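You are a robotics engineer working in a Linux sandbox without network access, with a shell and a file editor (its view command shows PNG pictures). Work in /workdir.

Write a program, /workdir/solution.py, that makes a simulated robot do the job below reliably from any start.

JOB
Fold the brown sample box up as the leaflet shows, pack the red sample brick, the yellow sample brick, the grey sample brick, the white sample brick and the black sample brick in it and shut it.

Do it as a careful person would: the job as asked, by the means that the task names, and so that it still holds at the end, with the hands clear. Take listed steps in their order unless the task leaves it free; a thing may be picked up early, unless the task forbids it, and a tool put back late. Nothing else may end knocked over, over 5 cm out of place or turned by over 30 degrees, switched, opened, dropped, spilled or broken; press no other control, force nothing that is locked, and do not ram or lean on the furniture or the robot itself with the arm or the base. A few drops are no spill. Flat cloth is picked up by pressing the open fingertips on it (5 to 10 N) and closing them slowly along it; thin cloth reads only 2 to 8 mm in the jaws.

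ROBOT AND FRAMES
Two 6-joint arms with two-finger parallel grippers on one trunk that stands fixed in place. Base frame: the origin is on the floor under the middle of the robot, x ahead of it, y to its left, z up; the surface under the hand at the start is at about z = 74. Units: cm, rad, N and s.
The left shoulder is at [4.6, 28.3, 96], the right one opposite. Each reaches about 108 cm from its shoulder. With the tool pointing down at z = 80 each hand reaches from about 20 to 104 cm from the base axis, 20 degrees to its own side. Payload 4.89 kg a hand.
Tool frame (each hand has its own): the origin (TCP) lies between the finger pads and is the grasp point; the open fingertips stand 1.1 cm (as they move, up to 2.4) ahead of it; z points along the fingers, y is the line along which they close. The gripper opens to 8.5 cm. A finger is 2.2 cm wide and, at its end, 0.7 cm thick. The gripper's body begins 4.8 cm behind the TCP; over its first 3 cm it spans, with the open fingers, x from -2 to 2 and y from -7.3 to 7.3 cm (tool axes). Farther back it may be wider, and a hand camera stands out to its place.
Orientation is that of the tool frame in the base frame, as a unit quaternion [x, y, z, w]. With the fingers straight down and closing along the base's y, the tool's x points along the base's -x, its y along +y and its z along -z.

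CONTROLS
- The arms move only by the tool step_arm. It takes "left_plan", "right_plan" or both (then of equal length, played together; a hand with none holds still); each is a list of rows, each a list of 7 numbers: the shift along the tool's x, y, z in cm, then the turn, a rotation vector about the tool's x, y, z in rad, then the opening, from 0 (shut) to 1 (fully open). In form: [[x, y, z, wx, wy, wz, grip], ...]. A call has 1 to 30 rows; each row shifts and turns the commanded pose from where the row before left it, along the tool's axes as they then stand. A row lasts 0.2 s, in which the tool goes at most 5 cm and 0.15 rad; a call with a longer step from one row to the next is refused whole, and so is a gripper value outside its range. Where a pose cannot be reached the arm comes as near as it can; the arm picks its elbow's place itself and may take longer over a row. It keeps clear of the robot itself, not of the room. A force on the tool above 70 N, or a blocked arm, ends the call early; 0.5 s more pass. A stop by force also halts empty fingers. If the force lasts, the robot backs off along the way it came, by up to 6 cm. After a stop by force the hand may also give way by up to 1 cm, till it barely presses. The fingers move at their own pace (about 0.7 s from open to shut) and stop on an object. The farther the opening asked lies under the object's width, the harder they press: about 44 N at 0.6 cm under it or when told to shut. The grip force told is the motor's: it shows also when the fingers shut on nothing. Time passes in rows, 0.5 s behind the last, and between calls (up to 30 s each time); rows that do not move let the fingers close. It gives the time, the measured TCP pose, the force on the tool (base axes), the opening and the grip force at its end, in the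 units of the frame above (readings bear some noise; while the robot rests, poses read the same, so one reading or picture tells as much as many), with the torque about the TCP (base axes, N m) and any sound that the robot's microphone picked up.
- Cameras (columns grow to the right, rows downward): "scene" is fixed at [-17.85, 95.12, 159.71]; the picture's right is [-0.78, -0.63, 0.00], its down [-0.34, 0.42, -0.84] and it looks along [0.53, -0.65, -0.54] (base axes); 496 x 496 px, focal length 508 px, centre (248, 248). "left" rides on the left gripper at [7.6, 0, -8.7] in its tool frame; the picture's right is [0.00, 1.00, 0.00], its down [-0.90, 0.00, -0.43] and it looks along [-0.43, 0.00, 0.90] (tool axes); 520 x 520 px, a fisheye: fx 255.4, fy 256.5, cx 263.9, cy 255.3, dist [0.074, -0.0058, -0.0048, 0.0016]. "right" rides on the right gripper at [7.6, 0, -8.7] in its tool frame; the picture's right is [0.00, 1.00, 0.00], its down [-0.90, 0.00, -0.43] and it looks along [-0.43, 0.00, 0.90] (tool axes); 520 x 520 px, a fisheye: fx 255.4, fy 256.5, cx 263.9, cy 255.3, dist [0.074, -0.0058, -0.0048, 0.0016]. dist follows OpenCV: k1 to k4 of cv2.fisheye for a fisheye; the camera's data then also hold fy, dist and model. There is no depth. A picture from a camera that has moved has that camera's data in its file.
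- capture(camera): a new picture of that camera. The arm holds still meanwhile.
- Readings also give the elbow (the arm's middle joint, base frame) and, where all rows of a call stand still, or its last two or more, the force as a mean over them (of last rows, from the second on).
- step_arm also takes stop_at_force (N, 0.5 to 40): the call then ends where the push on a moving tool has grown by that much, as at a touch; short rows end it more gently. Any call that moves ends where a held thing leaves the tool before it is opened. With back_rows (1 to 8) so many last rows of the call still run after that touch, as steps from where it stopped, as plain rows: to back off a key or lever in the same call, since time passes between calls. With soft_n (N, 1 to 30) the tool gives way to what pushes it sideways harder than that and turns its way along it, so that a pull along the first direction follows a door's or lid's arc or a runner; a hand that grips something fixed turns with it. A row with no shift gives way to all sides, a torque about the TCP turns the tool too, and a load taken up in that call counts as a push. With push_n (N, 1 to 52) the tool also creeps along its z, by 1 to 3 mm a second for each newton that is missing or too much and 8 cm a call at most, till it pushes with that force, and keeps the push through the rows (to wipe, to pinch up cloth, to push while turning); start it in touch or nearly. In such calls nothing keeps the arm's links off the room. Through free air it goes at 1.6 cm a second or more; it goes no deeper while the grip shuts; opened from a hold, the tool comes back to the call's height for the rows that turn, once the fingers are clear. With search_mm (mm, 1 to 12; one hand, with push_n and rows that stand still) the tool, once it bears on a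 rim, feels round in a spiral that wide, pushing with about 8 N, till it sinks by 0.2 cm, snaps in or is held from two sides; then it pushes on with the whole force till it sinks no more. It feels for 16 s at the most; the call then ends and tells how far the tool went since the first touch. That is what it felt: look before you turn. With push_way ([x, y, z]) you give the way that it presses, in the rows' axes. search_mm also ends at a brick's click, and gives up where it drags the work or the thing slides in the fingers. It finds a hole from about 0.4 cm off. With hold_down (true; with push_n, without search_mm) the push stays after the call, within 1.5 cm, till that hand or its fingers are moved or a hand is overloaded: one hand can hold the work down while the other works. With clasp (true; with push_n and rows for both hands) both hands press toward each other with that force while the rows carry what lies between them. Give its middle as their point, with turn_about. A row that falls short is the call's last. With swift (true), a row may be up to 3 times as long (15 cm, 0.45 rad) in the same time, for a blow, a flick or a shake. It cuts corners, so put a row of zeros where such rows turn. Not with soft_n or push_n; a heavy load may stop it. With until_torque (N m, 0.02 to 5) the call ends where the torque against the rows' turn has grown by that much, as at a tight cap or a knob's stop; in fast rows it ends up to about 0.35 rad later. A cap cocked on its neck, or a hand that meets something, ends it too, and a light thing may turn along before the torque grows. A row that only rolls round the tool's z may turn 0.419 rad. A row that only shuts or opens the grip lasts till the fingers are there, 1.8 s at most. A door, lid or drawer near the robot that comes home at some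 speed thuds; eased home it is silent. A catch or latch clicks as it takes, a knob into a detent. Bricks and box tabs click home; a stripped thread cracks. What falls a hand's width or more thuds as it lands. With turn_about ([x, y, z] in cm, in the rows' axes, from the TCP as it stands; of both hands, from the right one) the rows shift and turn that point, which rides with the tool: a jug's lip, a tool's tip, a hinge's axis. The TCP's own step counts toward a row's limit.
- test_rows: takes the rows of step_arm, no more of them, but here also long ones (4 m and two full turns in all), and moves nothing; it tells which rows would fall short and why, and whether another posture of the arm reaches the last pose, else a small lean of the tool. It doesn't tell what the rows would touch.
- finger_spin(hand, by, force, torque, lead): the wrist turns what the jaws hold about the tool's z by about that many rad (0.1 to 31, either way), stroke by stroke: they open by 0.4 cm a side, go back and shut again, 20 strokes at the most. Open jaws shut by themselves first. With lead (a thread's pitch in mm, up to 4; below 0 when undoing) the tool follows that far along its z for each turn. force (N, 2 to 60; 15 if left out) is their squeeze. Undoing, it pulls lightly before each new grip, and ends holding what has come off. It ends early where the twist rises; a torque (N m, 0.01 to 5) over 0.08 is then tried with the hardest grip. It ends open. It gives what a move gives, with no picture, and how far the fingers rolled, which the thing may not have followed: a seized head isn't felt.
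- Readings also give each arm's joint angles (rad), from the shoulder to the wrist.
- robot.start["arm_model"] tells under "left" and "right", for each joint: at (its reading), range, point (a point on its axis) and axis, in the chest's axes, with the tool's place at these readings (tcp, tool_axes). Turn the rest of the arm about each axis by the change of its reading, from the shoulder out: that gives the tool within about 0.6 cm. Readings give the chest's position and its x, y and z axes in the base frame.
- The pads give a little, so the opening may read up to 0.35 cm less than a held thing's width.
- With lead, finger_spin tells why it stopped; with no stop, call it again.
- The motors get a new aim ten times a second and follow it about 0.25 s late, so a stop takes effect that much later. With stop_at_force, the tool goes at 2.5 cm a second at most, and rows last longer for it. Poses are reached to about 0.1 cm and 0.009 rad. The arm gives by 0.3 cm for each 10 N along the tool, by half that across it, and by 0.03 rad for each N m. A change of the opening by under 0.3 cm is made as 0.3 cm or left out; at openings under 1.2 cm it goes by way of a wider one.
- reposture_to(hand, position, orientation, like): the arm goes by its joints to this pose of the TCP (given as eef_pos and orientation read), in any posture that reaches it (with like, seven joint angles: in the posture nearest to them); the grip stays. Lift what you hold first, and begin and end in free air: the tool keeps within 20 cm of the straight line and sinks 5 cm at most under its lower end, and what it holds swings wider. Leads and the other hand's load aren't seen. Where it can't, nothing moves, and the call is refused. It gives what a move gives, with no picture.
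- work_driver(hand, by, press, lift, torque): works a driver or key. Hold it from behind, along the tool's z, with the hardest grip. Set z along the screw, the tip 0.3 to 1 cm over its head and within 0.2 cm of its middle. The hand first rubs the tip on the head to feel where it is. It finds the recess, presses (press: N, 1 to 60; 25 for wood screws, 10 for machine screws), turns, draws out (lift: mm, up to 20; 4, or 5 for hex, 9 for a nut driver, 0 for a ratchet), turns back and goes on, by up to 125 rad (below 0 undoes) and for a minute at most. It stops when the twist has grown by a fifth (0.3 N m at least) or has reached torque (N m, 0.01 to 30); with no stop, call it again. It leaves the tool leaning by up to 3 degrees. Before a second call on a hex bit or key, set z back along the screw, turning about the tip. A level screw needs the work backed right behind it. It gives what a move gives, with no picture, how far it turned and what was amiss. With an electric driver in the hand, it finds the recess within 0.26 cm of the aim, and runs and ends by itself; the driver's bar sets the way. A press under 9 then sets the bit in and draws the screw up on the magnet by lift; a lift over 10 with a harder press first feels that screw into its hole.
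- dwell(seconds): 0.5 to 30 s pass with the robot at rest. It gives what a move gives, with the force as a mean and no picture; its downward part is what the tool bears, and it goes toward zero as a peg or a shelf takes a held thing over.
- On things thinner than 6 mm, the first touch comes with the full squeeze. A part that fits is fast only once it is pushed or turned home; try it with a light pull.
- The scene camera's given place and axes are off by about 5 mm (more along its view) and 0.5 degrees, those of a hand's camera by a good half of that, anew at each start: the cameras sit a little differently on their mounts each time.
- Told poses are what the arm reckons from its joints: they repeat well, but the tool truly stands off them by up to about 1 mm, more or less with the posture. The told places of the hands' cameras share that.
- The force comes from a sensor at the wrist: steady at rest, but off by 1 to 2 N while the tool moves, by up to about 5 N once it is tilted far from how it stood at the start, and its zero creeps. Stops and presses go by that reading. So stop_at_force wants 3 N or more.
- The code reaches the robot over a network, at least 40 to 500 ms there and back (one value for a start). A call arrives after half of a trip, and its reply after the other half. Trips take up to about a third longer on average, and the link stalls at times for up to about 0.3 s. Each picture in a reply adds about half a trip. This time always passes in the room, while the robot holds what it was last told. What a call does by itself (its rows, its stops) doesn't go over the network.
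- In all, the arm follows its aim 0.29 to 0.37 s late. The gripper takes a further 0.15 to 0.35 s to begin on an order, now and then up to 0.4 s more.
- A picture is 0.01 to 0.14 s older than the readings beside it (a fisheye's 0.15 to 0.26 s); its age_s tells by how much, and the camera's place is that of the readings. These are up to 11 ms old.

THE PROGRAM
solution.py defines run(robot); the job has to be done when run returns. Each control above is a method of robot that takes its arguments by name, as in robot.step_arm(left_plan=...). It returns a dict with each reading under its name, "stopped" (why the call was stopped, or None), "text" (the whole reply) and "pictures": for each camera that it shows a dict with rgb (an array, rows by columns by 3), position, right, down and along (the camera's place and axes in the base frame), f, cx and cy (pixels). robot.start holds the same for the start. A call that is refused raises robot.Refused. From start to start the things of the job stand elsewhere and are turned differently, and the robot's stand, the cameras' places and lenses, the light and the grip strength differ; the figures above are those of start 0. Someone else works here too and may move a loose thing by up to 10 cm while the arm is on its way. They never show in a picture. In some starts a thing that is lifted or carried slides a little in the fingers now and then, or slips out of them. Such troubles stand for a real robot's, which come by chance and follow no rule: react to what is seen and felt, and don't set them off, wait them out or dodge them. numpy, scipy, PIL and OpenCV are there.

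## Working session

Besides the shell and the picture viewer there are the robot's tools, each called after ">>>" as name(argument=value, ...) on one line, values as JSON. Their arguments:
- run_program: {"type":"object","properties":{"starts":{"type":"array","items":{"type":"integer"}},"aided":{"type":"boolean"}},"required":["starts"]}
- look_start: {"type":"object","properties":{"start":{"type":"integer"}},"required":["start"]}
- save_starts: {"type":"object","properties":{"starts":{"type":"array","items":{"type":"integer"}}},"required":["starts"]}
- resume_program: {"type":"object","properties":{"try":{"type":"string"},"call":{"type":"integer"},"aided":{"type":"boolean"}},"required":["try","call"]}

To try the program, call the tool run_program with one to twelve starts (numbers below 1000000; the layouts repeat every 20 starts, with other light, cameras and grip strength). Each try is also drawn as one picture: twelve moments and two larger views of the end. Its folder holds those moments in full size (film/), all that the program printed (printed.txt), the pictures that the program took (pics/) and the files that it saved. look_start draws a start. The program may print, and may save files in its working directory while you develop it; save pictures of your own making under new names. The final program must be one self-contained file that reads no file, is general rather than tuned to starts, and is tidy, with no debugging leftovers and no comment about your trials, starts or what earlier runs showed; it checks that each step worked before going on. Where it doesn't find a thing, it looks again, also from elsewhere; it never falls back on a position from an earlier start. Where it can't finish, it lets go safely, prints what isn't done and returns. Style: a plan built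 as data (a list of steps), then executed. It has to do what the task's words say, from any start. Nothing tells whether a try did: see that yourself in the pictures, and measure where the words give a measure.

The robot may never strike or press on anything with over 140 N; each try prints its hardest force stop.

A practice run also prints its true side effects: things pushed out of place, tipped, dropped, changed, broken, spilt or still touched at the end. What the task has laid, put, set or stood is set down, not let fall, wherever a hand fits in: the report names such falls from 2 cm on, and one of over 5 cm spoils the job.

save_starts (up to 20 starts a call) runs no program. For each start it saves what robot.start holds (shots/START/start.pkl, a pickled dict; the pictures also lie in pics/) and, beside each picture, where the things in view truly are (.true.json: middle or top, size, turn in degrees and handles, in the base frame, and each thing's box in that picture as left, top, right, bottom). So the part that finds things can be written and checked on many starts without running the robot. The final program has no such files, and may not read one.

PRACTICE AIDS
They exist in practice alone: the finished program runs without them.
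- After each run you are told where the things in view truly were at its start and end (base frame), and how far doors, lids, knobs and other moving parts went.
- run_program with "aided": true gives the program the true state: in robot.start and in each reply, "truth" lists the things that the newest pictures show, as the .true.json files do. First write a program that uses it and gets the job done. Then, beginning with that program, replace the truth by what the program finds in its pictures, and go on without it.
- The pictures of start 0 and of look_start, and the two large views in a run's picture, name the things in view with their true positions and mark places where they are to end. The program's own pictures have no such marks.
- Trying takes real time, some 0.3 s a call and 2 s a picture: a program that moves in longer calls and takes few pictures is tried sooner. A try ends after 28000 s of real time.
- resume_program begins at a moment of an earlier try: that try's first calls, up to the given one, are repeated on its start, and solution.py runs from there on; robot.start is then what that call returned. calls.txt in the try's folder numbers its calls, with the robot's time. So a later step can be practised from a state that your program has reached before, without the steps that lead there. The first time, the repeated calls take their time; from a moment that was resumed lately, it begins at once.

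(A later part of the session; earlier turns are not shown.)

>>> run_program(starts=[300,305,306,308,309,310,313,316,318,319])

```text
start 300: the program ran to its end; ended at 1099 s after 574 calls; force stops 0; side effects: none; picture: runs/049_start300/film.png
truly, at the start (base frame, cm): brown sample box middle [64.6, -2.3, 74.1], turned -115.0 degrees; red sample brick middle [38.3, -5.7, 74.9], turned 97.0 degrees; brown sample box inside top [64.8, -2.3, 74.3], turned -115.0 degrees; yellow sample brick middle [35.1, -16.7, 74.9], turned 54.0 degrees; grey sample brick middle [44.9, -42.2, 74.9], turned 22.0 degrees; white sample brick middle [47.4, 24.3, 74.9], turned 94.0 degrees; black sample brick middle [57.5, 26.2, 74.9], turned -180.0 degrees; brown sample box right back ear middle [68.3, -17.3, 74.1], turned to 0.0 degrees (shut 90.0, open 0.0); brown sample box right lid wing middle [77.4, -20.4, 74.1], turned to 0.0 degrees (shut 90.0, open 0.0); brown sample box right side middle [59.5, -13.1, 74.1], turned to 0.0 degrees (shut 90.0, open 0.0); brown sample box left front ear middle [60.7, 12.9, 74.1], turned to -0.0 degrees (shut 90.0, open 0.0); leaflet middle [81.1, 35.6, 87.3], turned -97.0 degrees; brown sample box back wall middle [73.5, -6.4, 74.1], turned to -0.0 degrees (shut 90.0, open 0.0); brown sample box right front ear middle [50.5, -8.9, 74.1], turned to -0.0 degrees (shut 90.0, open 0.0); brown sample box lid middle [81.8, -10.4, 74.1], turned to 0.0 degrees (shut 90.0, open 0.0); brown sample box left side middle [69.8, 8.6, 74.1], turned to 0.0 degrees (shut 90.0, open 0.0)
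truly, at the end (base frame, cm): brown sample box middle [47.2, -11.2, 74.1], turned -148.0 degrees; red sample brick middle [47.4, -11.6, 75.2], turned -58.0 degrees; brown sample box inside top [47.3, -11.4, 74.3], turned -148.0 degrees; yellow sample brick middle [45.0, -13.3, 75.2], turned -58.0 degrees; grey sample brick middle [42.2, -15.2, 75.2], turned -57.0 degrees; white sample brick middle [50.0, -10.1, 75.2], turned -58.0 degrees; black sample brick middle [52.9, -8.2, 75.2], turned -57.0 degrees; brown sample box right back ear middle [45.1, -21.0, 76.5], turned to 89.4 degrees (shut 90.0, open 0.0); brown sample box right lid wing middle [39.6, -16.5, 77.0], turned to 88.3 degrees (shut 90.0, open 0.0); brown sample box back wall middle [51.2, -17.6, 76.5], turned to 87.3 degrees (shut 90.0, open 0.0); brown sample box right side middle [39.0, -16.4, 76.5], turned to 89.3 degrees (shut 90.0, open 0.0); brown sample box lid middle [47.6, -11.8, 78.8], turned to 93.1 degrees (shut 90.0, open 0.0); brown sample box left back ear middle [56.9, -13.5, 76.5], turned to 89.5 degrees (shut 90.0, open 0.0)
truly, parts that move: brown sample box right back ear turns from 90 (shut) to 0 (open) degrees: 0 at the start, -12.8 to 161.2 on the way, 89.4 at the end; brown sample box right lid wing turns from 90 (shut) to 0 (open) degrees: 0 at the start, -0.8 to 149.2 on the way, 88.3 at the end; brown sample box right side turns from 90 (shut) to 0 (open) degrees: 0 at the start, 0 to 140.6 on the way, 89.3 at the end; brown sample box left front ear turns from 90 (shut) to 0 (open) degrees: -0 at the start, -18.6 to 161.9 on the way, 89.6 at the end; brown sample box back wall turns from 90 (shut) to 0 (open) degrees: -0 at the start, -1.3 to 90.7 on the way, 87.3 at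 the end; brown sample box right front ear turns from 90 (shut) to 0 (open) degrees: -0 at the start, -12.8 to 164.6 on the way, 89.6 at the end; brown sample box lid turns from 90 (shut) to 0 (open) degrees: 0 at the start, -1.2 to 93.1 on the way, 93.1 at the end; brown sample box left side turns from 90 (shut) to 0 (open) degrees: 0 at the start, 0 to 142.8 on the way, 90 at the end
The box is folded, packed and shut.
574 calls, 1099 s, real 1716 s;

start 305: the program ran to its end; ended at 1173 s after 607 calls; force stops 0; side effects: none; picture: runs/049_start305/film.png
truly, at the start (base frame, cm): brown sample box middle [52.6, 8.4, 74.1], turned -112.0 degrees; red sample brick middle [45.1, -21.4, 74.9], turned -3.0 degrees; brown sample box inside top [52.8, 8.4, 74.3], turned -112.0 degrees; yellow sample brick middle [61.9, -16.8, 74.9], turned -95.0 degrees; grey sample brick middle [55.4, -27.4, 74.9], turned 98.0 degrees; white sample brick middle [43.2, 26.7, 74.9], turned -169.0 degrees; black sample brick middle [65.6, 30.5, 74.9], turned -112.0 degrees; leaflet middle [82.7, 38.0, 87.3], turned -83.0 degrees; brown sample box right lid wing middle [66.5, -8.9, 74.1], turned to 0.0 degrees (shut 90.0, open 0.0); brown sample box left side middle [57.1, 19.6, 74.1], turned to 0.0 degrees (shut 90.0, open 0.0); brown sample box left back ear middle [66.1, 16.0, 74.1], turned to 0.0 degrees (shut 90.0, open 0.0); brown sample box right back ear middle [57.2, -6.3, 74.1], turned to 0.0 degrees (shut 90.0, open 0.0); brown sample box left front ear middle [47.8, 23.3, 74.1], turned to -0.0 degrees (shut 90.0, open 0.0); brown sample box left lid wing middle [74.6, 11.5, 74.1], turned to 0.0 degrees (shut 90.0, open 0.0); brown sample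 box right side middle [48.2, -2.7, 74.1], turned to 0.0 degrees (shut 90.0, open 0.0); brown sample box lid flap middle [78.5, -1.9, 74.1], turned to 0.0 degrees (shut 90.0, open 0.0)
truly, at the end (base frame, cm): brown sample box middle [47.4, -11.3, 74.1], turned -149.0 degrees; red sample brick middle [47.8, -11.6, 75.2], turned 122.0 degrees; brown sample box inside top [47.5, -11.4, 74.3], turned -149.0 degrees; yellow sample brick middle [45.1, -13.1, 75.2], turned 121.0 degrees; grey sample brick middle [42.4, -14.8, 75.2], turned -59.0 degrees; white sample brick middle [50.4, -9.9, 75.2], turned 121.0 degrees; black sample brick middle [53.3, -8.1, 75.2], turned 122.0 degrees; brown sample box right back ear middle [45.1, -21.0, 76.5], turned to 89.4 degrees (shut 90.0, open 0.0); brown sample box right lid wing middle [39.7, -16.4, 77.0], turned to 87.6 degrees (shut 90.0, open 0.0); brown sample box back wall middle [51.3, -17.7, 76.5], turned to 87.3 degrees (shut 90.0, open 0.0); brown sample box right side middle [39.1, -16.3, 76.5], turned to 89.3 degrees (shut 90.0, open 0.0); brown sample box lid middle [47.8, -11.9, 78.8], turned to 93.1 degrees (shut 90.0, open 0.0); brown sample box left back ear middle [57.1, -13.7, 76.5], turned to 89.4 degrees (shut 90.0, open 0.0)
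truly, parts that move: brown sample box right lid wing turns from 90 (shut) to 0 (open) degrees: 0 at the start, -1 to 151.7 on the way, 87.6 at the end; brown sample box left side turns from 90 (shut) to 0 (open) degrees: 0 at the start, 0 to 141.6 on the way, 89.7 at the end; brown sample box left back ear turns from 90 (shut) to 0 (open) degrees: 0 at the start, -14.8 to 160.5 on the way, 89.4 at the end; brown sample box right back ear turns from 90 (shut) to 0 (open) degrees: 0 at the start, -14.8 to 161 on the way, 89.4 at the end; brown sample box left front ear turns from 90 (shut) to 0 (open) degrees: -0 at the start, -14.8 to 159.6 on the way, 89.6 at the end; brown sample box left lid wing turns from 90 (shut) to 0 (open) degrees: 0 at the start, 0 to 155 on the way, 91.5 at the end; brown sample box right side turns from 90 (shut) to 0 (open) degrees: 0 at the start, 0 to 141.6 on the way, 89.3 at the end; brown sample box lid flap turns from 90 (shut) to 0 (open) degrees: 0 at the start, -0.3 to 112.3 on the way, 86.5 at the end
Could not fold one side wall up: the fingers missed the yellow brick.
The box is folded, packed and shut.
607 calls, 1173 s, real 1746 s;

start 306: the program ran to its end; ended at 811 s after 371 calls; force stops 0; side effects: none; picture: runs/049_start306/film.png
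truly, at the start (base frame, cm): brown sample box middle [49.0, 3.1, 74.1], turned -99.0 degrees; red sample brick middle [59.7, -25.4, 74.9], turned 83.0 degrees; brown sample box inside top [49.1, 3.1, 74.3], turned -99.0 degrees; yellow sample brick middle [53.2, -17.8, 74.9], turned -74.0 degrees; grey sample brick middle [36.9, -17.5, 74.9], turned 119.0 degrees; white sample brick middle [37.1, 22.0, 74.9], turned -161.0 degrees; black sample brick middle [59.4, 33.7, 74.9], turned 100.0 degrees; brown sample box left side middle [50.8, 15.0, 74.1], turned to 0.0 degrees (shut 90.0, open 0.0); brown sample box left back ear middle [60.4, 13.5, 74.1], turned to 0.0 degrees (shut 90.0, open 0.0); brown sample box left front ear middle [40.9, 16.5, 74.1], turned to -0.0 degrees (shut 90.0, open 0.0); brown sample box right lid wing middle [66.4, -10.7, 74.1], turned to 0.0 degrees (shut 90.0, open 0.0); brown sample box left lid wing middle [69.7, 11.1, 74.1], turned to 0.0 degrees (shut 90.0, open 0.0); brown sample box right back ear middle [56.8, -10.2, 74.1], turned to 0.0 degrees (shut 90.0, open 0.0); leaflet middle [86.1, 41.5, 87.3], turned -85.0 degrees; brown sample box back wall middle [58.6, 1.6, 74.1], turned to -0.0 degrees (shut 90.0, open 0.0); brown sample box front wall middle [39.3, 4.6, 74.1], turned to -0.0 degrees (shut 90.0, open 0.0)
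truly, at the end (base frame, cm): brown sample box middle [50.9, 1.8, 74.1], turned -90.0 degrees; red sample brick middle [59.7, -25.4, 74.9], turned 83.0 degrees; brown sample box inside top [51.0, 1.8, 74.3], turned -90.0 degrees; yellow sample brick middle [53.2, -17.8, 74.9], turned -74.0 degrees; grey sample brick middle [37.8, -24.1, 74.9], turned 119.0 degrees; white sample brick middle [38.0, 28.0, 74.9], turned -161.0 degrees; black sample brick middle [59.4, 33.7, 74.9], turned 100.0 degrees; brown sample box left side middle [50.9, 11.7, 76.5], turned to 84.2 degrees (shut 90.0, open 0.0)
truly, parts that move: brown sample box left side turns from 90 (shut) to 0 (open) degrees: 0 at the start, 0 to 142.5 on the way, 84.2 at the end; brown sample box left back ear turns from 90 (shut) to 0 (open) degrees: 0 at the start, -17.7 to 160.7 on the way, 94.4 at the end; brown sample box left front ear turns from 90 (shut) to 0 (open) degrees: -0 at the start, -17.7 to 161.8 on the way, 95.5 at the end; brown sample box right lid wing turns from 90 (shut) to 0 (open) degrees: 0 at the start, 0 to 1.4 on the way, 1.3 at the end; brown sample box left lid wing turns from 90 (shut) to 0 (open) degrees: 0 at the start, 0 to 1.5 on the way, 1.3 at the end; brown sample box right back ear turns from 90 (shut) to 0 (open) degrees: 0 at the start, -13.8 to 157 on the way, 91.6 at the end; brown sample box back wall turns from 90 (shut) to 0 (open) degrees: -0 at the start, -0.3 to 0.4 on the way, 0.3 at the end; brown sample box front wall turns from 90 (shut) to 0 (open) degrees: -0 at the start, -0.1 to 0.3 on the way, 0.2 at the end
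Could not fold the front wall up and over, and click its tabs home: the tabs did not click.
Could not fold the front wall up and over, and click its tabs home: the box does not look as it should.
Could not fold the front wall up and over, and click its tabs home: the box does not look as it should.
Could not fold the front wall up and over, and click its tabs home: the box does not look as it should.
Could not fold the front wall up and over, and click its tabs home: the box does not look as it should.
Could not fold the front wall up and over, and click its tabs home: the box does not look as it should.
371 811s fold the front wall up and: FAILED (51,2,-90) 
Not done: fold the front wall up and over, and click its tabs home; fold the back wall up; pack the red brick; pack the yellow brick; pack the grey brick; pack the white brick; pack the black brick; fold the left wing in; fold the right wing in; fold the flap in; shut the lid; take the hands away.
371 calls, 811 s, real 1078 s;

start 308: the program ran to its end; ended at 1257 s after 591 calls; force stops 0; side effects: none; picture: runs/049_start308/film.png
truly, at the start (base frame, cm): brown sample box middle [50.3, -0.3, 74.1], turned -102.0 degrees; red sample brick middle [44.3, -20.0, 74.9], turned 126.0 degrees; brown sample box inside top [50.5, -0.4, 74.3], turned -102.0 degrees; yellow sample brick middle [79.9, -13.1, 74.9], turned 69.0 degrees; grey sample brick middle [61.1, -23.4, 74.9], turned 19.0 degrees; white sample brick middle [43.1, 32.6, 74.9], turned 14.0 degrees; black sample brick middle [58.1, 28.9, 74.9], turned 168.0 degrees; brown sample box left back ear middle [62.2, 9.5, 74.1], turned to 0.0 degrees (shut 90.0, open 0.0); brown sample box left lid wing middle [71.4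, 6.5, 74.1], turned to 0.0 degrees (shut 90.0, open 0.0); brown sample box left side middle [52.7, 11.4, 74.1], turned to 0.0 degrees (shut 90.0, open 0.0); brown sample box right lid wing middle [67.0, -15.0, 74.1], turned to 0.0 degrees (shut 90.0, open 0.0); leaflet middle [83.1, 46.9, 87.3], turned -91.0 degrees; brown sample box right back ear middle [57.4, -14.0, 74.1], turned to 0.0 degrees (shut 90.0, open 0.0); brown sample box left front ear middle [42.9, 13.4, 74.1], turned to -0.0 degrees (shut 90.0, open 0.0); brown sample box back wall middle [59.9, -2.3, 74.1], turned to -0.0 degrees (shut 90.0, open 0.0); brown sample box lid middle [68.9, -4.2, 74.1], turned to 0.0 degrees (shut 90.0, open 0.0)
truly, at the end (base frame, cm): brown sample box middle [47.4, -11.6, 74.1], turned -149.0 degrees; red sample brick middle [47.9, -11.8, 75.2], turned -59.0 degrees; brown sample box inside top [47.5, -11.7, 74.3], turned -149.0 degrees; yellow sample brick middle [45.1, -13.4, 75.2], turned -59.0 degrees; grey sample brick middle [42.3, -15.2, 75.2], turned -58.0 degrees; white sample brick middle [50.4, -10.2, 75.2], turned -59.0 degrees; black sample brick middle [53.1, -8.3, 75.2], turned -59.0 degrees; brown sample box right back ear middle [45.1, -21.3, 76.5], turned to 89.4 degrees (shut 90.0, open 0.0); brown sample box right lid wing middle [39.8, -16.7, 77.1], turned to 91.1 degrees (shut 90.0, open 0.0); brown sample box back wall middle [51.3, -18.0, 76.5], turned to 87.5 degrees (shut 90.0, open 0.0); brown sample box right side middle [39.1, -16.6, 76.5], turned to 89.2 degrees (shut 90.0, open 0.0); brown sample box lid middle [47.8, -12.2, 78.8], turned to 92.6 degrees (shut 90.0, open 0.0); brown sample box left back ear middle [57.1, -14.0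, 76.5], turned to 89.4 degrees (shut 90.0, open 0.0)
truly, parts that move: brown sample box left back ear turns from 90 (shut) to 0 (open) degrees: 0 at the start, -14.1 to 158.7 on the way, 89.4 at the end; brown sample box left lid wing turns from 90 (shut) to 0 (open) degrees: 0 at the start, 0 to 154.3 on the way, 91.5 at the end; brown sample box left side turns from 90 (shut) to 0 (open) degrees: 0 at the start, 0 to 141.3 on the way, 89.7 at the end; brown sample box right lid wing turns from 90 (shut) to 0 (open) degrees: 0 at the start, -1 to 153.4 on the way, 91.1 at the end; brown sample box right back ear turns from 90 (shut) to 0 (open) degrees: 0 at the start, -20.6 to 161.7 on the way, 89.4 at the end; brown sample box left front ear turns from 90 (shut) to 0 (open) degrees: -0 at the start, -14.1 to 159.1 on the way, 89.6 at the end; brown sample box back wall turns from 90 (shut) to 0 (open) degrees: -0 at the start, -1.3 to 90.7 on the way, 87.5 at the end; brown sample box lid turns from 90 (shut) to 0 (open) degrees: 0 at the start, -2 to 92.6 on the way, 92.6 at the end
The box is folded, packed and shut.
591 calls, 1257 s, real 1867 s;

start 309: the program ran to its end; ended at 1028 s after 560 calls; force stops 0; side effects: none; picture: runs/049_start309/film.png
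truly, at the start (base frame, cm): brown sample box middle [54.6, 1.6, 74.1], turned -83.0 degrees; red sample brick middle [54.1, -22.7, 74.9], turned -3.0 degrees; brown sample box inside top [54.8, 1.6, 74.3], turned -83.0 degrees; yellow sample brick middle [39.6, -26.6, 74.9], turned 63.0 degrees; grey sample brick middle [30.5, -22.3, 74.9], turned -98.0 degrees; white sample brick middle [37.7, 28.9, 74.9], turned -120.0 degrees; black sample brick middle [48.9, 21.4, 74.9], turned -65.0 degrees; brown sample box right side middle [56.0, -10.3, 74.1], turned to 0.0 degrees (shut 90.0, open 0.0); brown sample box left side middle [53.2, 13.5, 74.1], turned to 0.0 degrees (shut 90.0, open 0.0); brown sample box right back ear middle [65.7, -9.2, 74.1], turned to 0.0 degrees (shut 90.0, open 0.0); brown sample box left front ear middle [43.3, 12.4, 74.1], turned to -0.0 degrees (shut 90.0, open 0.0); brown sample box left back ear middle [62.9, 14.6, 74.1], turned to 0.0 degrees (shut 90.0, open 0.0); brown sample box right front ear middle [46.1, -11.5, 74.1], turned to -0.0 degrees (shut 90.0, open 0.0); brown sample box right lid wing middle [75.1, -7.1, 74.1], turned to 0.0 degrees (shut 90.0, open 0.0); brown sample box left lid wing middle [72.5, 14.7, 74.1], turned to 0.0 degrees (shut 90.0, open 0.0); brown sample box front wall middle [44.9, 0.5, 74.1], turned to -0.0 degrees (shut 90.0, open 0.0)
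truly, at the end (base frame, cm): brown sample box middle [47.4, -11.3, 74.1], turned -148.0 degrees; red sample brick middle [47.9, -11.7, 75.2], turned 121.0 degrees; brown sample box inside top [47.5, -11.4, 74.3], turned -148.0 degrees; yellow sample brick middle [45.1, -13.1, 75.2], turned -58.0 degrees; grey sample brick middle [42.3, -14.9, 75.2], turned 122.0 degrees; white sample brick middle [50.7, -9.8, 75.2], turned 122.0 degrees; black sample brick middle [53.4, -8.0, 75.2], turned 122.0 degrees; brown sample box right back ear middle [45.2, -21.0, 76.5], turned to 89.4 degrees (shut 90.0, open 0.0); brown sample box right lid wing middle [39.8, -16.5, 77.1], turned to 89.8 degrees (shut 90.0, open 0.0); brown sample box back wall middle [51.4, -17.7, 76.5], turned to 87.3 degrees (shut 90.0, open 0.0); brown sample box right side middle [39.2, -16.4, 76.5], turned to 89.2 degrees (shut 90.0, open 0.0); brown sample box lid middle [47.8, -11.9, 78.9], turned to 92.6 degrees (shut 90.0, open 0.0); leaflet middle [76.9, 40.4, 87.3], turned -96.0 degrees; brown sample box left back ear middle [57.1, -13.6, 76.5], turned to 89.4 degrees (shut 90.0, open 0.0)
truly, parts that move: brown sample box right side turns from 90 (shut) to 0 (open) degrees: 0 at the start, 0 to 143.9 on the way, 89.2 at the end; brown sample box left side turns from 90 (shut) to 0 (open) degrees: 0 at the start, 0 to 140.7 on the way, 90.1 at the end; brown sample box right back ear turns from 90 (shut) to 0 (open) degrees: 0 at the start, -21.7 to 158.5 on the way, 89.4 at the end; brown sample box left front ear turns from 90 (shut) to 0 (open) degrees: -0 at the start, -13 to 161.1 on the way, 89.6 at the end; brown sample box left back ear turns from 90 (shut) to 0 (open) degrees: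 0 at the start, -13 to 159.9 on the way, 89.4 at the end; brown sample box right front ear turns from 90 (shut) to 0 (open) degrees: -0 at the start, -21.7 to 159.3 on the way, 89.6 at the end; brown sample box right lid wing turns from 90 (shut) to 0 (open) degrees: 0 at the start, -0.7 to 152.2 on the way, 89.8 at the end; brown sample box left lid wing turns from 90 (shut) to 0 (open) degrees: 0 at the start, -0.2 to 152.7 on the way, 90 at the end
The box is folded, packed and shut.
560 calls, 1028 s, real 1555 s;

start 310: the program ran to its end; ended at 1199 s after 634 calls; force stops 0; side effects: none; picture: runs/049_start310/film.png
truly, at the start (base frame, cm): brown sample box middle [64.4, 5.8, 74.1], turned -148.0 degrees; red sample brick middle [39.5, 0.7, 74.9], turned 144.0 degrees; brown sample box inside top [64.5, 5.6, 74.3], turned -148.0 degrees; yellow sample brick middle [39.1, -19.5, 74.9], turned 30.0 degrees; grey sample brick middle [59.9, -19.8, 74.9], turned 165.0 degrees; white sample brick middle [39.1, 29.9, 74.9], turned -151.0 degrees; black sample brick middle [37.5, 17.8, 74.9], turned -72.0 degrees; brown sample box right lid wing middle [65.3, -16.4, 74.1], turned to 0.0 degrees (shut 90.0, open 0.0); brown sample box lid middle [74.4, -10.3, 74.1], turned to 0.0 degrees (shut 90.0, open 0.0); brown sample box lid flap middle [79.1, -17.8, 74.1], turned to 0.0 degrees (shut 90.0, open 0.0); brown sample box right back ear middle [59.3, -8.8, 74.1], turned to 0.0 degrees (shut 90.0, open 0.0); brown sample box back wall middle [69.5, -2.5, 74.1], turned to -0.0 degrees (shut 90.0, open 0.0); leaflet middle [81.4, 47.5, 87.3], turned -91.0 degrees; brown sample box left lid wing middle [83.9, -4.8, 74.1], turned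 to 0.0 degrees (shut 90.0, open 0.0); brown sample box right side middle [54.2, -0.6, 74.1], turned to 0.0 degrees (shut 90.0, open 0.0); brown sample box left front ear middle [69.3, 20.6, 74.1], turned to -0.0 degrees (shut 90.0, open 0.0)
truly, at the end (base frame, cm): brown sample box middle [47.5, -11.5, 74.1], turned -149.0 degrees; red sample brick middle [47.6, -11.8, 75.2], turned -59.0 degrees; brown sample box inside top [47.6, -11.6, 74.3], turned -149.0 degrees; yellow sample brick middle [45.0, -13.4, 75.2], turned -59.0 degrees; grey sample brick middle [42.5, -15.0, 75.2], turned -59.0 degrees; white sample brick middle [50.6, -10.1, 75.2], turned 121.0 degrees; black sample brick middle [53.2, -8.4, 75.2], turned 121.0 degrees; brown sample box right back ear middle [45.1, -21.2, 76.5], turned to 89.4 degrees (shut 90.0, open 0.0); brown sample box right lid wing middle [39.8, -16.6, 77.0], turned to 90.0 degrees (shut 90.0, open 0.0); brown sample box back wall middle [51.4, -17.9, 76.5], turned to 87.3 degrees (shut 90.0, open 0.0); brown sample box right side middle [39.2, -16.5, 76.5], turned to 89.2 degrees (shut 90.0, open 0.0); brown sample box lid middle [47.8, -12.1, 78.8], turned to 92.8 degrees (shut 90.0, open 0.0); brown sample box left back ear middle [57.1, -14.0, 76.5], turned to 89.4 degrees (shut 90.0, open 0.0)
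truly, parts that move: brown sample box right lid wing turns from 90 (shut) to 0 (open) degrees: 0 at the start, -0.8 to 152.1 on the way, 90 at the end; brown sample box lid turns from 90 (shut) to 0 (open) degrees: 0 at the start, -2.8 to 92.8 on the way, 92.8 at the end; brown sample box lid flap turns from 90 (shut) to 0 (open) degrees: 0 at the start, 0 to 113.5 on the way, 86.8 at the end; brown sample box right back ear turns from 90 (shut) to 0 (open) degrees: 0 at the start, -11.1 to 160.1 on the way, 89.4 at the end; brown sample box back wall turns from 90 (shut) to 0 (open) degrees: -0 at the start, -1.3 to 90.7 on the way, 87.3 at the end; brown sample box left lid wing turns from 90 (shut) to 0 (open) degrees: 0 at the start, -0.1 to 156.9 on the way, 92.5 at the end; brown sample box right side turns from 90 (shut) to 0 (open) degrees: 0 at the start, 0 to 139.8 on the way, 89.2 at the end; brown sample box left front ear turns from 90 (shut) to 0 (open) degrees: -0 at the start, -22.6 to 162 on the way, 89.6 at the end
Could not pack the yellow brick: the fingers missed the yellow brick.
The box is folded, packed and shut.
634 calls, 1198 s, real 1712 s;

start 313: the program ran to its end; ended at 1111 s after 575 calls; force stops 0; side effects: none; picture: runs/049_start313/film.png
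truly, at the start (base frame, cm): brown sample box middle [48.2, 9.1, 74.1], turned -105.0 degrees; red sample brick middle [61.5, -23.8, 74.9], turned 36.0 degrees; brown sample box inside top [48.3, 9.1, 74.3], turned -105.0 degrees; yellow sample brick middle [47.4, -10.0, 74.9], turned 86.0 degrees; grey sample brick middle [55.5, -11.6, 74.9], turned -157.0 degrees; white sample brick middle [56.0, 35.3, 74.9], turned -71.0 degrees; black sample brick middle [58.1, 44.3, 74.9], turned 176.0 degrees; leaflet middle [80.2, 47.9, 87.3], turned -88.0 degrees; brown sample box left back ear middle [60.6, 18.2, 74.1], turned to 0.0 degrees (shut 90.0, open 0.0); brown sample box left side middle [51.3, 20.7, 74.1], turned to 0.0 degrees (shut 90.0, open 0.0); brown sample box left lid wing middle [69.7, 14.8, 74.1], turned to 0.0 degrees (shut 90.0, open 0.0); brown sample box right lid wing middle [64.1, -6.5, 74.1], turned to 0.0 degrees (shut 90.0, open 0.0); brown sample box left front ear middle [41.6, 23.3, 74.1], turned to -0.0 degrees (shut 90.0, open 0.0); brown sample box right back ear middle [54.5, -5.0, 74.1], turned to 0.0 degrees (shut 90.0, open 0.0); brown sample box back wall middle [57.6, 6.6, 74.1], turned to -0.0 degrees (shut 90.0, open 0.0); brown sample box right side middle [45.1, -2.5, 74.1], turned to 0.0 degrees (shut 90.0, open 0.0)
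truly, at the end (base frame, cm): brown sample box middle [47.4, -11.3, 74.1], turned -148.0 degrees; red sample brick middle [47.7, -11.6, 75.2], turned -58.0 degrees; brown sample box inside top [47.4, -11.5, 74.3], turned -148.0 degrees; yellow sample brick middle [44.9, -13.2, 75.2], turned -57.0 degrees; grey sample brick middle [42.2, -14.9, 75.2], turned 122.0 degrees; white sample brick middle [50.2, -9.9, 75.2], turned 121.0 degrees; black sample brick middle [52.9, -8.2, 75.2], turned -58.0 degrees; brown sample box right back ear middle [45.1, -21.1, 76.5], turned to 89.4 degrees (shut 90.0, open 0.0); brown sample box right lid wing middle [39.7, -16.5, 77.0], turned to 87.6 degrees (shut 90.0, open 0.0); brown sample box back wall middle [51.3, -17.7, 76.5], turned to 87.6 degrees (shut 90.0, open 0.0); brown sample box right side middle [39.1, -16.4, 76.5], turned to 89.2 degrees (shut 90.0, open 0.0); brown sample box lid middle [47.7, -11.9, 78.8], turned to 92.6 degrees (shut 90.0, open 0.0); brown sample box left back ear middle [57.0, -13.7, 76.5], turned to 89.5 degrees (shut 90.0, open 0.0)
truly, parts that move: brown sample box left back ear turns from 90 (shut) to 0 (open) degrees: 0 at the start, -19.7 to 163.2 on the way, 89.5 at the end; brown sample box left side turns from 90 (shut) to 0 (open) degrees: 0 at the start, 0 to 143.2 on the way, 89.6 at the end; brown sample box left lid wing turns from 90 (shut) to 0 (open) degrees: 0 at the start, 0 to 151.8 on the way, 89.5 at the end; brown sample box right lid wing turns from 90 (shut) to 0 (open) degrees: 0 at the start, -0.9 to 151.7 on the way, 87.6 at the end; brown sample box left front ear turns from 90 (shut) to 0 (open) degrees: -0 at the start, -19.8 to 157.8 on the way, 89.6 at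 the end; brown sample box right back ear turns from 90 (shut) to 0 (open) degrees: 0 at the start, -13.6 to 160.3 on the way, 89.4 at the end; brown sample box back wall turns from 90 (shut) to 0 (open) degrees: -0 at the start, -1.3 to 90.7 on the way, 87.6 at the end; brown sample box right side turns from 90 (shut) to 0 (open) degrees: 0 at the start, 0 to 141 on the way, 89.2 at the end
The box is folded, packed and shut.
575 calls, 1111 s, real 1615 s;

start 316: the program ran to its end; ended at 1315 s after 657 calls; force stops 0; side effects: none; picture: runs/049_start316/film.png
truly, at the start (base frame, cm): brown sample box middle [56.0, -5.7, 74.1], turned -114.0 degrees; red sample brick middle [65.9, -30.9, 74.9], turned -68.0 degrees; brown sample box inside top [56.1, -5.7, 74.3], turned -114.0 degrees; yellow sample brick middle [76.7, -35.6, 74.9], turned -92.0 degrees; grey sample brick middle [56.5, -37.0, 74.9], turned -27.0 degrees; white sample brick middle [46.1, 18.0, 74.9], turned -21.0 degrees; black sample brick middle [64.6, 10.6, 74.9], turned 148.0 degrees; brown sample box left side middle [60.8, 5.3, 74.1], turned to 0.0 degrees (shut 90.0, open 0.0); brown sample box left front ear middle [51.7, 9.3, 74.1], turned to -0.0 degrees (shut 90.0, open 0.0); brown sample box left back ear middle [69.7, 1.3, 74.1], turned to 0.0 degrees (shut 90.0, open 0.0); brown sample box front wall middle [47.0, -1.7, 74.1], turned to -0.0 degrees (shut 90.0, open 0.0); brown sample box wall top middle [44.6, -0.6, 74.1], turned to -0.0 degrees (shut 90.0, open 0.0); brown sample box back wall middle [64.9, -9.6, 74.1], turned to -0.0 degrees (shut 90.0, open 0.0); brown sample box inner wall middle [42.2, 0.4, 74.1], turned to 0.0 degrees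 (shut 90.0, open 0.0); brown sample box left lid wing middle [78.1, -3.5, 74.1], turned to 0.0 degrees (shut 90.0, open 0.0); brown sample box right lid wing middle [69.2, -23.5, 74.1], turned to 0.0 degrees (shut 90.0, open 0.0)
truly, at the end (base frame, cm): brown sample box middle [50.6, -11.2, 74.1], turned -148.0 degrees; red sample brick middle [50.9, -11.7, 75.2], turned 121.0 degrees; brown sample box inside top [50.7, -11.4, 74.3], turned -148.0 degrees; yellow sample brick middle [48.1, -13.3, 75.2], turned 121.0 degrees; grey sample brick middle [45.5, -15.0, 75.2], turned 122.0 degrees; white sample brick middle [53.5, -9.9, 75.2], turned 121.0 degrees; black sample brick middle [56.5, -8.3, 75.2], turned -58.0 degrees; brown sample box right back ear middle [48.4, -21.0, 76.5], turned to 89.5 degrees (shut 90.0, open 0.0); brown sample box right lid wing middle [43.0, -16.5, 77.0], turned to 88.7 degrees (shut 90.0, open 0.0); brown sample box right side middle [42.4, -16.3, 76.5], turned to 89.3 degrees (shut 90.0, open 0.0); brown sample box back wall middle [54.6, -17.6, 76.5], turned to 87.3 degrees (shut 90.0, open 0.0); brown sample box lid middle [51.0, -11.9, 78.8], turned to 93.1 degrees (shut 90.0, open 0.0)
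truly, parts that move: brown sample box left side turns from 90 (shut) to 0 (open) degrees: 0 at the start, 0 to 141.3 on the way, 90.2 at the end; brown sample box left front ear turns from 90 (shut) to 0 (open) degrees: -0 at the start, -14.3 to 162.4 on the way, 89.6 at the end; brown sample box left back ear turns from 90 (shut) to 0 (open) degrees: 0 at the start, -14.3 to 161 on the way, 89.4 at the end; brown sample box front wall turns from 90 (shut) to 0 (open) degrees: -0 at the start, -0 to 90.8 on the way, 89.4 at the end; brown sample box wall top turns from 90 (shut) to 0 (open) degrees: -0 at the start, -0 to 97 on the way, 85.5 at the end; brown sample box back wall turns from 90 (shut) to 0 (open) degrees: -0 at the start, -1.3 to 90.7 on the way, 87.3 at the end; brown sample box inner wall turns from 90 (shut) to 0 (open) degrees: 0 at the start, 0 to 110.6 on the way, 93.6 at the end; brown sample box left lid wing turns from 90 (shut) to 0 (open) degrees: 0 at the start, 0 to 156.5 on the way, 92.5 at the end
Could not pack the white brick: the fingers missed the white brick.
Could not pack the black brick: the black brick slipped out.
Could not pack the black brick: the black brick slipped out.
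Could not pack the black brick: the black brick slipped out.
The box is folded, packed and shut.
657 calls, 1315 s, real 1823 s;

start 318: the program ran to its end; ended at 1265 s after 604 calls; force stops 0; side effects: none; picture: runs/049_start318/film.png
truly, at the start (base frame, cm): brown sample box middle [62.2, -3.4, 74.1], turned 74.0 degrees; red sample brick middle [61.8, -36.0, 74.9], turned 67.0 degrees; brown sample box inside top [62.0, -3.3, 74.3], turned 74.0 degrees; yellow sample brick middle [33.5, -28.0, 74.9], turned 109.0 degrees; grey sample brick middle [51.9, -31.4, 74.9], turned -5.0 degrees; white sample brick middle [50.7, 17.2, 74.9], turned -93.0 degrees; black sample brick middle [38.7, 23.4, 74.9], turned 4.0 degrees; brown sample box right back ear middle [56.3, 10.9, 74.1], turned to 0.0 degrees (shut 90.0, open 0.0); brown sample box right lid wing middle [46.8, 12.6, 74.1], turned to 0.0 degrees (shut 90.0, open 0.0); brown sample box right side middle [65.6, 8.1, 74.1], turned to 0.0 degrees (shut 90.0, open 0.0); brown sample box back wall middle [52.8, -0.6, 74.1], turned to -0.0 degrees (shut 90.0, open 0.0); brown sample box lid middle [43.9, 2.0, 74.1], turned to 0.0 degrees (shut 90.0, open 0.0); brown sample box lid flap middle [35.5, 4.5, 74.1], turned to 0.0 degrees (shut 90.0, open 0.0); brown sample box right front ear middle [75.2, 5.3, 74.1], turned to -0.0 degrees (shut 90.0, open 0.0); brown sample box left front ear middle [68.3, -17.7, 74.1], turned to -0.0 degrees (shut 90.0, open 0.0); brown sample box left back ear middle [49.4, -12.1, 74.1], turned to 0.0 degrees (shut 90.0, open 0.0)
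truly, at the end (base frame, cm): brown sample box middle [47.3, -11.6, 74.1], turned -149.0 degrees; red sample brick middle [47.7, -11.8, 75.2], turned -60.0 degrees; brown sample box inside top [47.4, -11.8, 74.3], turned -149.0 degrees; yellow sample brick middle [45.2, -13.5, 75.2], turned -60.0 degrees; grey sample brick middle [41.8, -15.4, 75.2], turned 121.0 degrees; white sample brick middle [50.4, -10.2, 75.2], turned 121.0 degrees; black sample brick middle [53.0, -8.6, 75.2], turned -58.0 degrees; brown sample box right back ear middle [45.0, -21.3, 76.5], turned to 89.4 degrees (shut 90.0, open 0.0); brown sample box right lid wing middle [39.7, -16.7, 77.1], turned to 89.3 degrees (shut 90.0, open 0.0); brown sample box back wall middle [51.2, -18.1, 76.5], turned to 87.3 degrees (shut 90.0, open 0.0); brown sample box right side middle [39.0, -16.6, 76.5], turned to 89.2 degrees (shut 90.0, open 0.0); brown sample box lid middle [47.7, -12.2, 78.8], turned to 92.7 degrees (shut 90.0, open 0.0); brown sample box left back ear middle [57.0, -14.1, 76.5], turned to 89.4 degrees (shut 90.0, open 0.0); leaflet middle [79.0, 38.4, 87.3], turned -94.0 degrees
truly, parts that move: brown sample box right back ear turns from 90 (shut) to 0 (open) degrees: 0 at the start, -16.2 to 157.3 on the way, 89.4 at the end; brown sample box right lid wing turns from 90 (shut) to 0 (open) degrees: 0 at the start, -0.9 to 152.1 on the way, 89.3 at the end; brown sample box right side turns from 90 (shut) to 0 (open) degrees: 0 at the start, 0 to 141.9 on the way, 89.2 at the end; brown sample box back wall turns from 90 (shut) to 0 (open) degrees: -0 at the start, -1.2 to 90.7 on the way, 87.3 at the end; brown sample box lid turns from 90 (shut) to 0 (open) degrees: 0 at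 the start, -3.3 to 92.7 on the way, 92.7 at the end; brown sample box lid flap turns from 90 (shut) to 0 (open) degrees: 0 at the start, 0 to 113.9 on the way, 86.8 at the end; brown sample box right front ear turns from 90 (shut) to 0 (open) degrees: -0 at the start, -16.2 to 163.6 on the way, 89.6 at the end; brown sample box left front ear turns from 90 (shut) to 0 (open) degrees: -0 at the start, -14.3 to 161.7 on the way, 89.6 at the end
The box is folded, packed and shut.
604 calls, 1265 s, real 1876 s;

start 319: the program ran to its end; ended at 1103 s after 618 calls; force stops 0; side effects: none; picture: runs/049_start319/film.png
truly, at the start (base frame, cm): brown sample box middle [41.9, 8.5, 74.1], turned -97.0 degrees; red sample brick middle [41.3, -16.4, 74.9], turned 51.0 degrees; brown sample box inside top [42.1, 8.5, 74.3], turned -97.0 degrees; yellow sample brick middle [31.1, -7.9, 74.9], turned 10.0 degrees; grey sample brick middle [60.9, -10.2, 74.9], turned 144.0 degrees; white sample brick middle [47.8, 36.8, 74.9], turned -130.0 degrees; black sample brick middle [57.7, 34.6, 74.9], turned -99.0 degrees; leaflet middle [78.7, 46.8, 87.3], turned -78.0 degrees; brown sample box left lid wing middle [62.5, 16.9, 74.1], turned to 0.0 degrees (shut 90.0, open 0.0); brown sample box left back ear middle [53.1, 19.2, 74.1], turned to 0.0 degrees (shut 90.0, open 0.0); brown sample box right back ear middle [50.0, -4.6, 74.1], turned to 0.0 degrees (shut 90.0, open 0.0); brown sample box right lid wing middle [59.7, -4.8, 74.1], turned to 0.0 degrees (shut 90.0, open 0.0); brown sample box left side middle [43.5, 20.5, 74.1], turned to 0.0 degrees (shut 90.0, open 0.0); brown sample box right side middle [40.4, -3.4, 74.1], turned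 to 0.0 degrees (shut 90.0, open 0.0); brown sample box lid middle [60.8, 6.1, 74.1], turned to -0.0 degrees (shut 90.0, open 0.0); brown sample box back wall middle [51.6, 7.3, 74.1], turned to -0.0 degrees (shut 90.0, open 0.0)
truly, at the end (base frame, cm): brown sample box middle [47.5, -11.3, 74.1], turned -148.0 degrees; red sample brick middle [47.7, -11.6, 75.2], turned -58.0 degrees; brown sample box inside top [47.5, -11.5, 74.3], turned -148.0 degrees; yellow sample brick middle [45.0, -13.4, 75.2], turned -58.0 degrees; grey sample brick middle [42.5, -15.1, 75.2], turned -58.0 degrees; white sample brick middle [50.5, -9.9, 75.2], turned 122.0 degrees; black sample brick middle [53.2, -8.2, 75.2], turned 123.0 degrees; brown sample box right back ear middle [45.2, -21.1, 76.5], turned to 89.4 degrees (shut 90.0, open 0.0); brown sample box right lid wing middle [39.9, -16.6, 77.0], turned to 90.2 degrees (shut 90.0, open 0.0); brown sample box back wall middle [51.4, -17.7, 76.5], turned to 87.3 degrees (shut 90.0, open 0.0); brown sample box right side middle [39.2, -16.4, 76.5], turned to 89.3 degrees (shut 90.0, open 0.0); brown sample box lid middle [47.8, -11.9, 78.8], turned to 93.0 degrees (shut 90.0, open 0.0); brown sample box left back ear middle [57.2, -13.7, 76.5], turned to 89.4 degrees (shut 90.0, open 0.0); leaflet middle [78.7, 46.8, 87.3], turned -78.0 degrees
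truly, parts that move: brown sample box left lid wing turns from 90 (shut) to 0 (open) degrees: 0 at the start, -0.2 to 152.9 on the way, 89.2 at the end; brown sample box left back ear turns from 90 (shut) to 0 (open) degrees: 0 at the start, -18.2 to 157.8 on the way, 89.4 at the end; brown sample box right back ear turns from 90 (shut) to 0 (open) degrees: 0 at the start, -22 to 160.6 on the way, 89.4 at the end; brown sample box right lid wing turns from 90 (shut) to 0 (open) degrees: 0 at the start, -0.9 to 153.5 on the way, 90.2 at the end; brown sample box left side turns from 90 (shut) to 0 (open) degrees: 0 at the start, 0 to 142.7 on the way, 89.9 at the end; brown sample box right side turns from 90 (shut) to 0 (open) degrees: 0 at the start, 0 to 144 on the way, 89.3 at the end; brown sample box lid turns from 90 (shut) to 0 (open) degrees: -0 at the start, -3.6 to 93 on the way, 93 at the end; brown sample box back wall turns from 90 (shut) to 0 (open) degrees: -0 at the start, -1.3 to 90.7 on the way, 87.3 at the end
Could not pack the yellow brick: the fingers missed the yellow brick.
The box is folded, packed and shut.
618 calls, 1103 s, real 1660 s;
```

```bash
cd /workdir && grep -n "=====" runs/049_start306/log.txt | head -20; awk '/===== fold the left back ear/{p=1} p' runs/049_start306/log.txt | cut -c1-230 | sed -n 1,10p >/dev/null; awk '/===== fold the front wall/{p=1} p' runs/049_start306/log.txt | cut -c1-230 | head -70
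```

```text
1:[0 0s] ===== find the blank and the bricks
81:[64 114s] ===== fold one side wall up
156:[129 263s] ===== bring the blank in front of the robot
185:[153 314s] ===== fold the other side wall up
223:[184 384s] ===== fold the left front ear in
260:[213 453s] ===== fold the left back ear in
276:[226 485s] ===== fold the right front ear in
317:[259 561s] ===== fold the right back ear in
334:[272 593s] ===== fold the front wall up and over, and click its tabs home
[272 593s] ===== fold the front wall up and over, and click its tabs home
[273 601s] roll_front>roll_front>reach:776  r:[ -1.81 -14.37  12.41] F[-1. -1.  0.] w0.00 r30 
[274 604s] roll_front>roll_front>reach:776  r:[ -5.94 -21.02   9.98] F[-2. -1.  1.] w0.00 r9 
[275 606s] roll_front>roll_front>reach:778  r:[ -5.97 -21.04   9.97] F[-2. -1.  1.] w0.00 r1 
[276 607s] roll_front>roll_front:1083  l:[-9.65  1.82  3.89] F[ 0. -0. -0.] w0.31 r4 
[277 609s] roll_front>roll_front:1084  r:[ -5.93 -16.48   0.91] F[-2. -2.  1.] w0.00 r4 
[278 611s] roll_front>roll_front:1085  l:[-9.56  2.13  2.24] F[-1. -2. 35.] w0.28 r4 
[279 613s] roll_front>roll_front:1090  r:[ -5.98 -15.13   3.66] F[-2. -1.  0.] w0.00 r6 
[280 616s] roll_front>roll_front:1090  r:[ -3.5  -13.89   5.71] F[-2. -2.  0.] w4.65 r6 
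[281 620s] roll_front>roll_front:1090  r:[ 1.55 -5.78  3.48] F[-2. -1.  1.] w4.59 r19 
[282 623s] roll_front>roll_front:1090  r:[ 1.48 -5.85  2.88] F[-1. -1.  1.] w4.12 r3 
[283 625s] roll_front>roll_front:1090  r:[ 1.52 -5.96  2.47] F[-1. -1.  1.] w3.53 r3 
[284 626s] roll_front>roll_front:1092  r:[ 1.55 -5.92  2.04] F[-1. -1.  0.] w3.53 r3 
[285 628s] roll_front>roll_front:1092  r:[ 1.56 -5.86  1.35] F[-1. -0.  0.] w3.53 r3 
[286 630s] roll_front>roll_front:1092  r:[ 1.54 -5.77  0.51] F[-0.  0. -0.] w3.53 r3 
[287 631s] roll_front>roll_front:1094  r:[ 1.49 -6.27  0.52] F[-0. -0.  0.] w2.60 r3 
[288 633s] roll_front>roll_front:1094  r:[ 1.55 -6.62  0.49] F[-1.  0. -0.] w1.92 r3 
[289 634s] roll_front>roll_front:1094  r:[ 1.52 -6.85  0.52] F[-1.  0.  0.] w1.33 r3 
[290 636s] roll_front>roll_front:1094  r:[ 1.53 -6.95  0.52] F[-0.  1.  0.] w0.65 r3 
[291 639s] roll_front>roll_front>wait:716  l:[-9.55  2.15  2.15] F[-0. -1. 33.] w0.28 r0 seconds=2 
[292 641s] roll_front>roll_front:1096  r:[ 1.54 -7.14  0.53] F[-1.  0. -0.] w1.55 r3 
[293 643s] roll_front>draw_tabs_down:1106  r:[ 1.47 -7.08  1.53] F[-0.  1.  0.] w0.68 r5 
[294 646s] roll_front>draw_tabs_down:1107  r:[ 1.51 -7.12  0.68] F[-0.  1. -0.] w0.68 r9 
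[295 649s] roll_front>draw_tabs_down:1108  r:[ 1.51 -7.1   7.95] F[-0. -0. -0.] w3.19 r5 
[296 651s] roll_front>seat_front:1113  r:[ 1.48 -7.13  5.3 ] F[-0.  0.  0.] w0.00 r4 
[297 654s] roll_front>seat_front:1114  r:[ 1.57 -7.06  0.5 ] F[-0.  0.  0.] w0.00 r8 push_n=22 
[298 655s] roll_front>seat_front>rise:764  r:[ 1.52 -7.14  8.6 ] F[-0.  0.  0.] w0.00 r2 
[299 658s] roll_front:1687  r:[ 1.53 -7.11  2.21] F[-0.  0.  0.] w3.19 r5 
[300 661s] roll_front>draw_tabs_down:1106  r:[ 1.56 -7.11  2.18] F[-0.  0.  0.] w0.00 r5 
[301 663s] roll_front>draw_tabs_down:1107  r:[ 1.46 -7.09  1.43] F[-0.  0. -0.] w0.00 r9 
[302 666s] roll_front>draw_tabs_down:1108  r:[ 1.54 -7.14  8.56] F[-0.  0. -0.] w3.19 r5 
[303 668s] roll_front>seat_front:1113  r:[ 1.53 -7.12  5.99] F[-0.  1.  0.] w0.00 r4 
[304 671s] roll_front>seat_front:1114  r:[ 1.49 -7.1   1.11] F[-0.  0.  0.] w0.00 r8 push_n=22 
[305 672s] roll_front>seat_front>rise:764  r:[ 1.52 -7.12  8.65] F[-0.  0.  0.] w0.00 r2 
[306 675s] roll_front:1687  r:[ 1.53 -7.11  2.26] F[-0.  0.  0.] w3.19 r5 
[307 677s] roll_front>draw_tabs_down:1106  r:[ 1.46 -7.08  2.28] F[-0.  0.  0.] w0.78 r5 
[308 680s] roll_front>draw_tabs_down:1107  r:[ 1.52 -7.12  1.44] F[-0.  1. -0.] w0.78 r9 
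[309 683s] roll_front>draw_tabs_down:1108  r:[ 1.51 -7.07  8.66] F[-0.  0. -0.] w3.16 r5 
[310 685s] roll_front>seat_front:1113  r:[ 1.46 -7.1   5.96] F[-0.  1.  0.] w0.00 r4 
[311 688s] roll_front>seat_front:1114  r:[ 1.49 -7.12  1.16] F[-0.  0.  0.] w0.00 r8 push_n=22 
[312 689s] roll_front>seat_front>rise:764  r:[ 1.5  -7.13  8.62] F[-0.  0. -0.] w0.00 r2 
[313 692s] roll_front:1687  r:[ 1.55 -7.07  2.31] F[-0. -0.  0.] w3.19 r5 
[313 692s] PRINT Could not fold the front wall up and over, and click its tabs home: the tabs did not click.
[314 694s] park>reach>rise:764  r:[ 1.6  -7.12 23.93] F[ 0.  0. -0.] w3.19 r5 
[315 698s] free>park>reach:776  r:[41.88 -7.36 34.01] F[-0.  1. -0.] w3.19 r16 
[316 699s] free>park>reach:778  r:[41.84 -7.19 33.9 ] F[-0.  0. -0.] w3.19 r1 
[317 702s] free>release>let_go:943  l:[-9.57  2.15  2.19] F[ 0. -0.  0.] w3.19 r3 
[318 703s] release>let_go>rise:764  l:[-9.62  1.89  8.59] F[ 0. -1. -0.] w3.19 r2 
[319 705s] park>reach>rise:764  l:[-9.5   2.02 22.63] F[ 0. -1. -0.] w3.19 r4 
[320 708s] free>park>reach:776  l:[-38.17  -6.78  33.95] F[ 1. -1. -0.] w3.19 r12 
[321 710s] free>park>reach:778  l:[-38.12  -6.99  34.05] F[ 0. -0. -0.] w3.19 r1 
[322 714s] look>hover>reach:776  l:[-7.56  4.19 18.93] F[ 0. -1. -0.] w3.19 r18 
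[323 716s] look>hover>reach:778  l:[-7.61  4.16 18.95] F[ 0. -1.  0.] w3.19 r1 
[324 717s] see>look>hover:905  l:[-7.61  4.17 18.95] F[ 0. -0. -0.] w3.19 r2 
[325 717s] capture left 33 see>look>capture:1385
[325 717s]   FIT (50.89,1.72,-89.8) moved([ 0.16 -0.16],-0.0)  agree 98 Fw=89 Iw=95 LBe=93 LFe=93 Ls=85 RBe=93 RFe=93 Rs=85 Wt=84 | TRUE 
[325 717s]   MISFIT 87.0
[325 717s]   FIT (50.89,1.72,-89.8) moved([0.16 0.34],-0.0)  agree 98 Fw=89 Iw=95 LBe=93 LFe=93 Ls=85 RBe=93 RFe=93 Rs=85 Wt=84 | TRUE 
[325 717s]   MISFIT 87.0
[326 720s] look>hover>reach:776  l:[-7.59  4.19 31.04] F[ 0. -1. -1.] w3.19 r3 
[327 721s] look>hover>reach:778  l:[-7.56  4.21 30.94] F[ 0. -1. -1.] w3.19 r1 
[328 723s] see>look>hover:905  l:[-7.56  4.21 30.94] F[ 0. -1. -0.] w3.19 r2 
[329 723s] capture left 34 see>look>capture:1385
[329 723s]   FIT (50.97,1.69,-89.9) moved([ 0.19 -0.08],-0.1)  agree 91 Fw=89 Iw=95 LBe=93 LFe=93 Ls=84 RBe=93 RFe=93 Rs=84 Wt=84 | TRUE 
[329 723s]   MISFIT 88.4
[329 723s]   FIT (50.97,1.69,-89.9) moved([0.2  0.42],-0.1)  agree 90 Fw=89 Iw=95 LBe=93 LFe=93 Ls=84 RBe=93 RFe=93 Rs=84 Wt=84 | TRUE 
[329 723s]   MISFIT 88.4
[329 723s] PRINT Could not fold the front wall up and over, and click its tabs home: the box does not look as it should.
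[330 729s] free>park>reach:776  l:[-38.17  -7.01  34.  ] F[ 1. -1. -0.] w3.19 r18 
[331 730s] free>park>reach:778  l:[-38.17  -6.96  33.99] F[ 1. -1. -0.] w3.19 r1 
```

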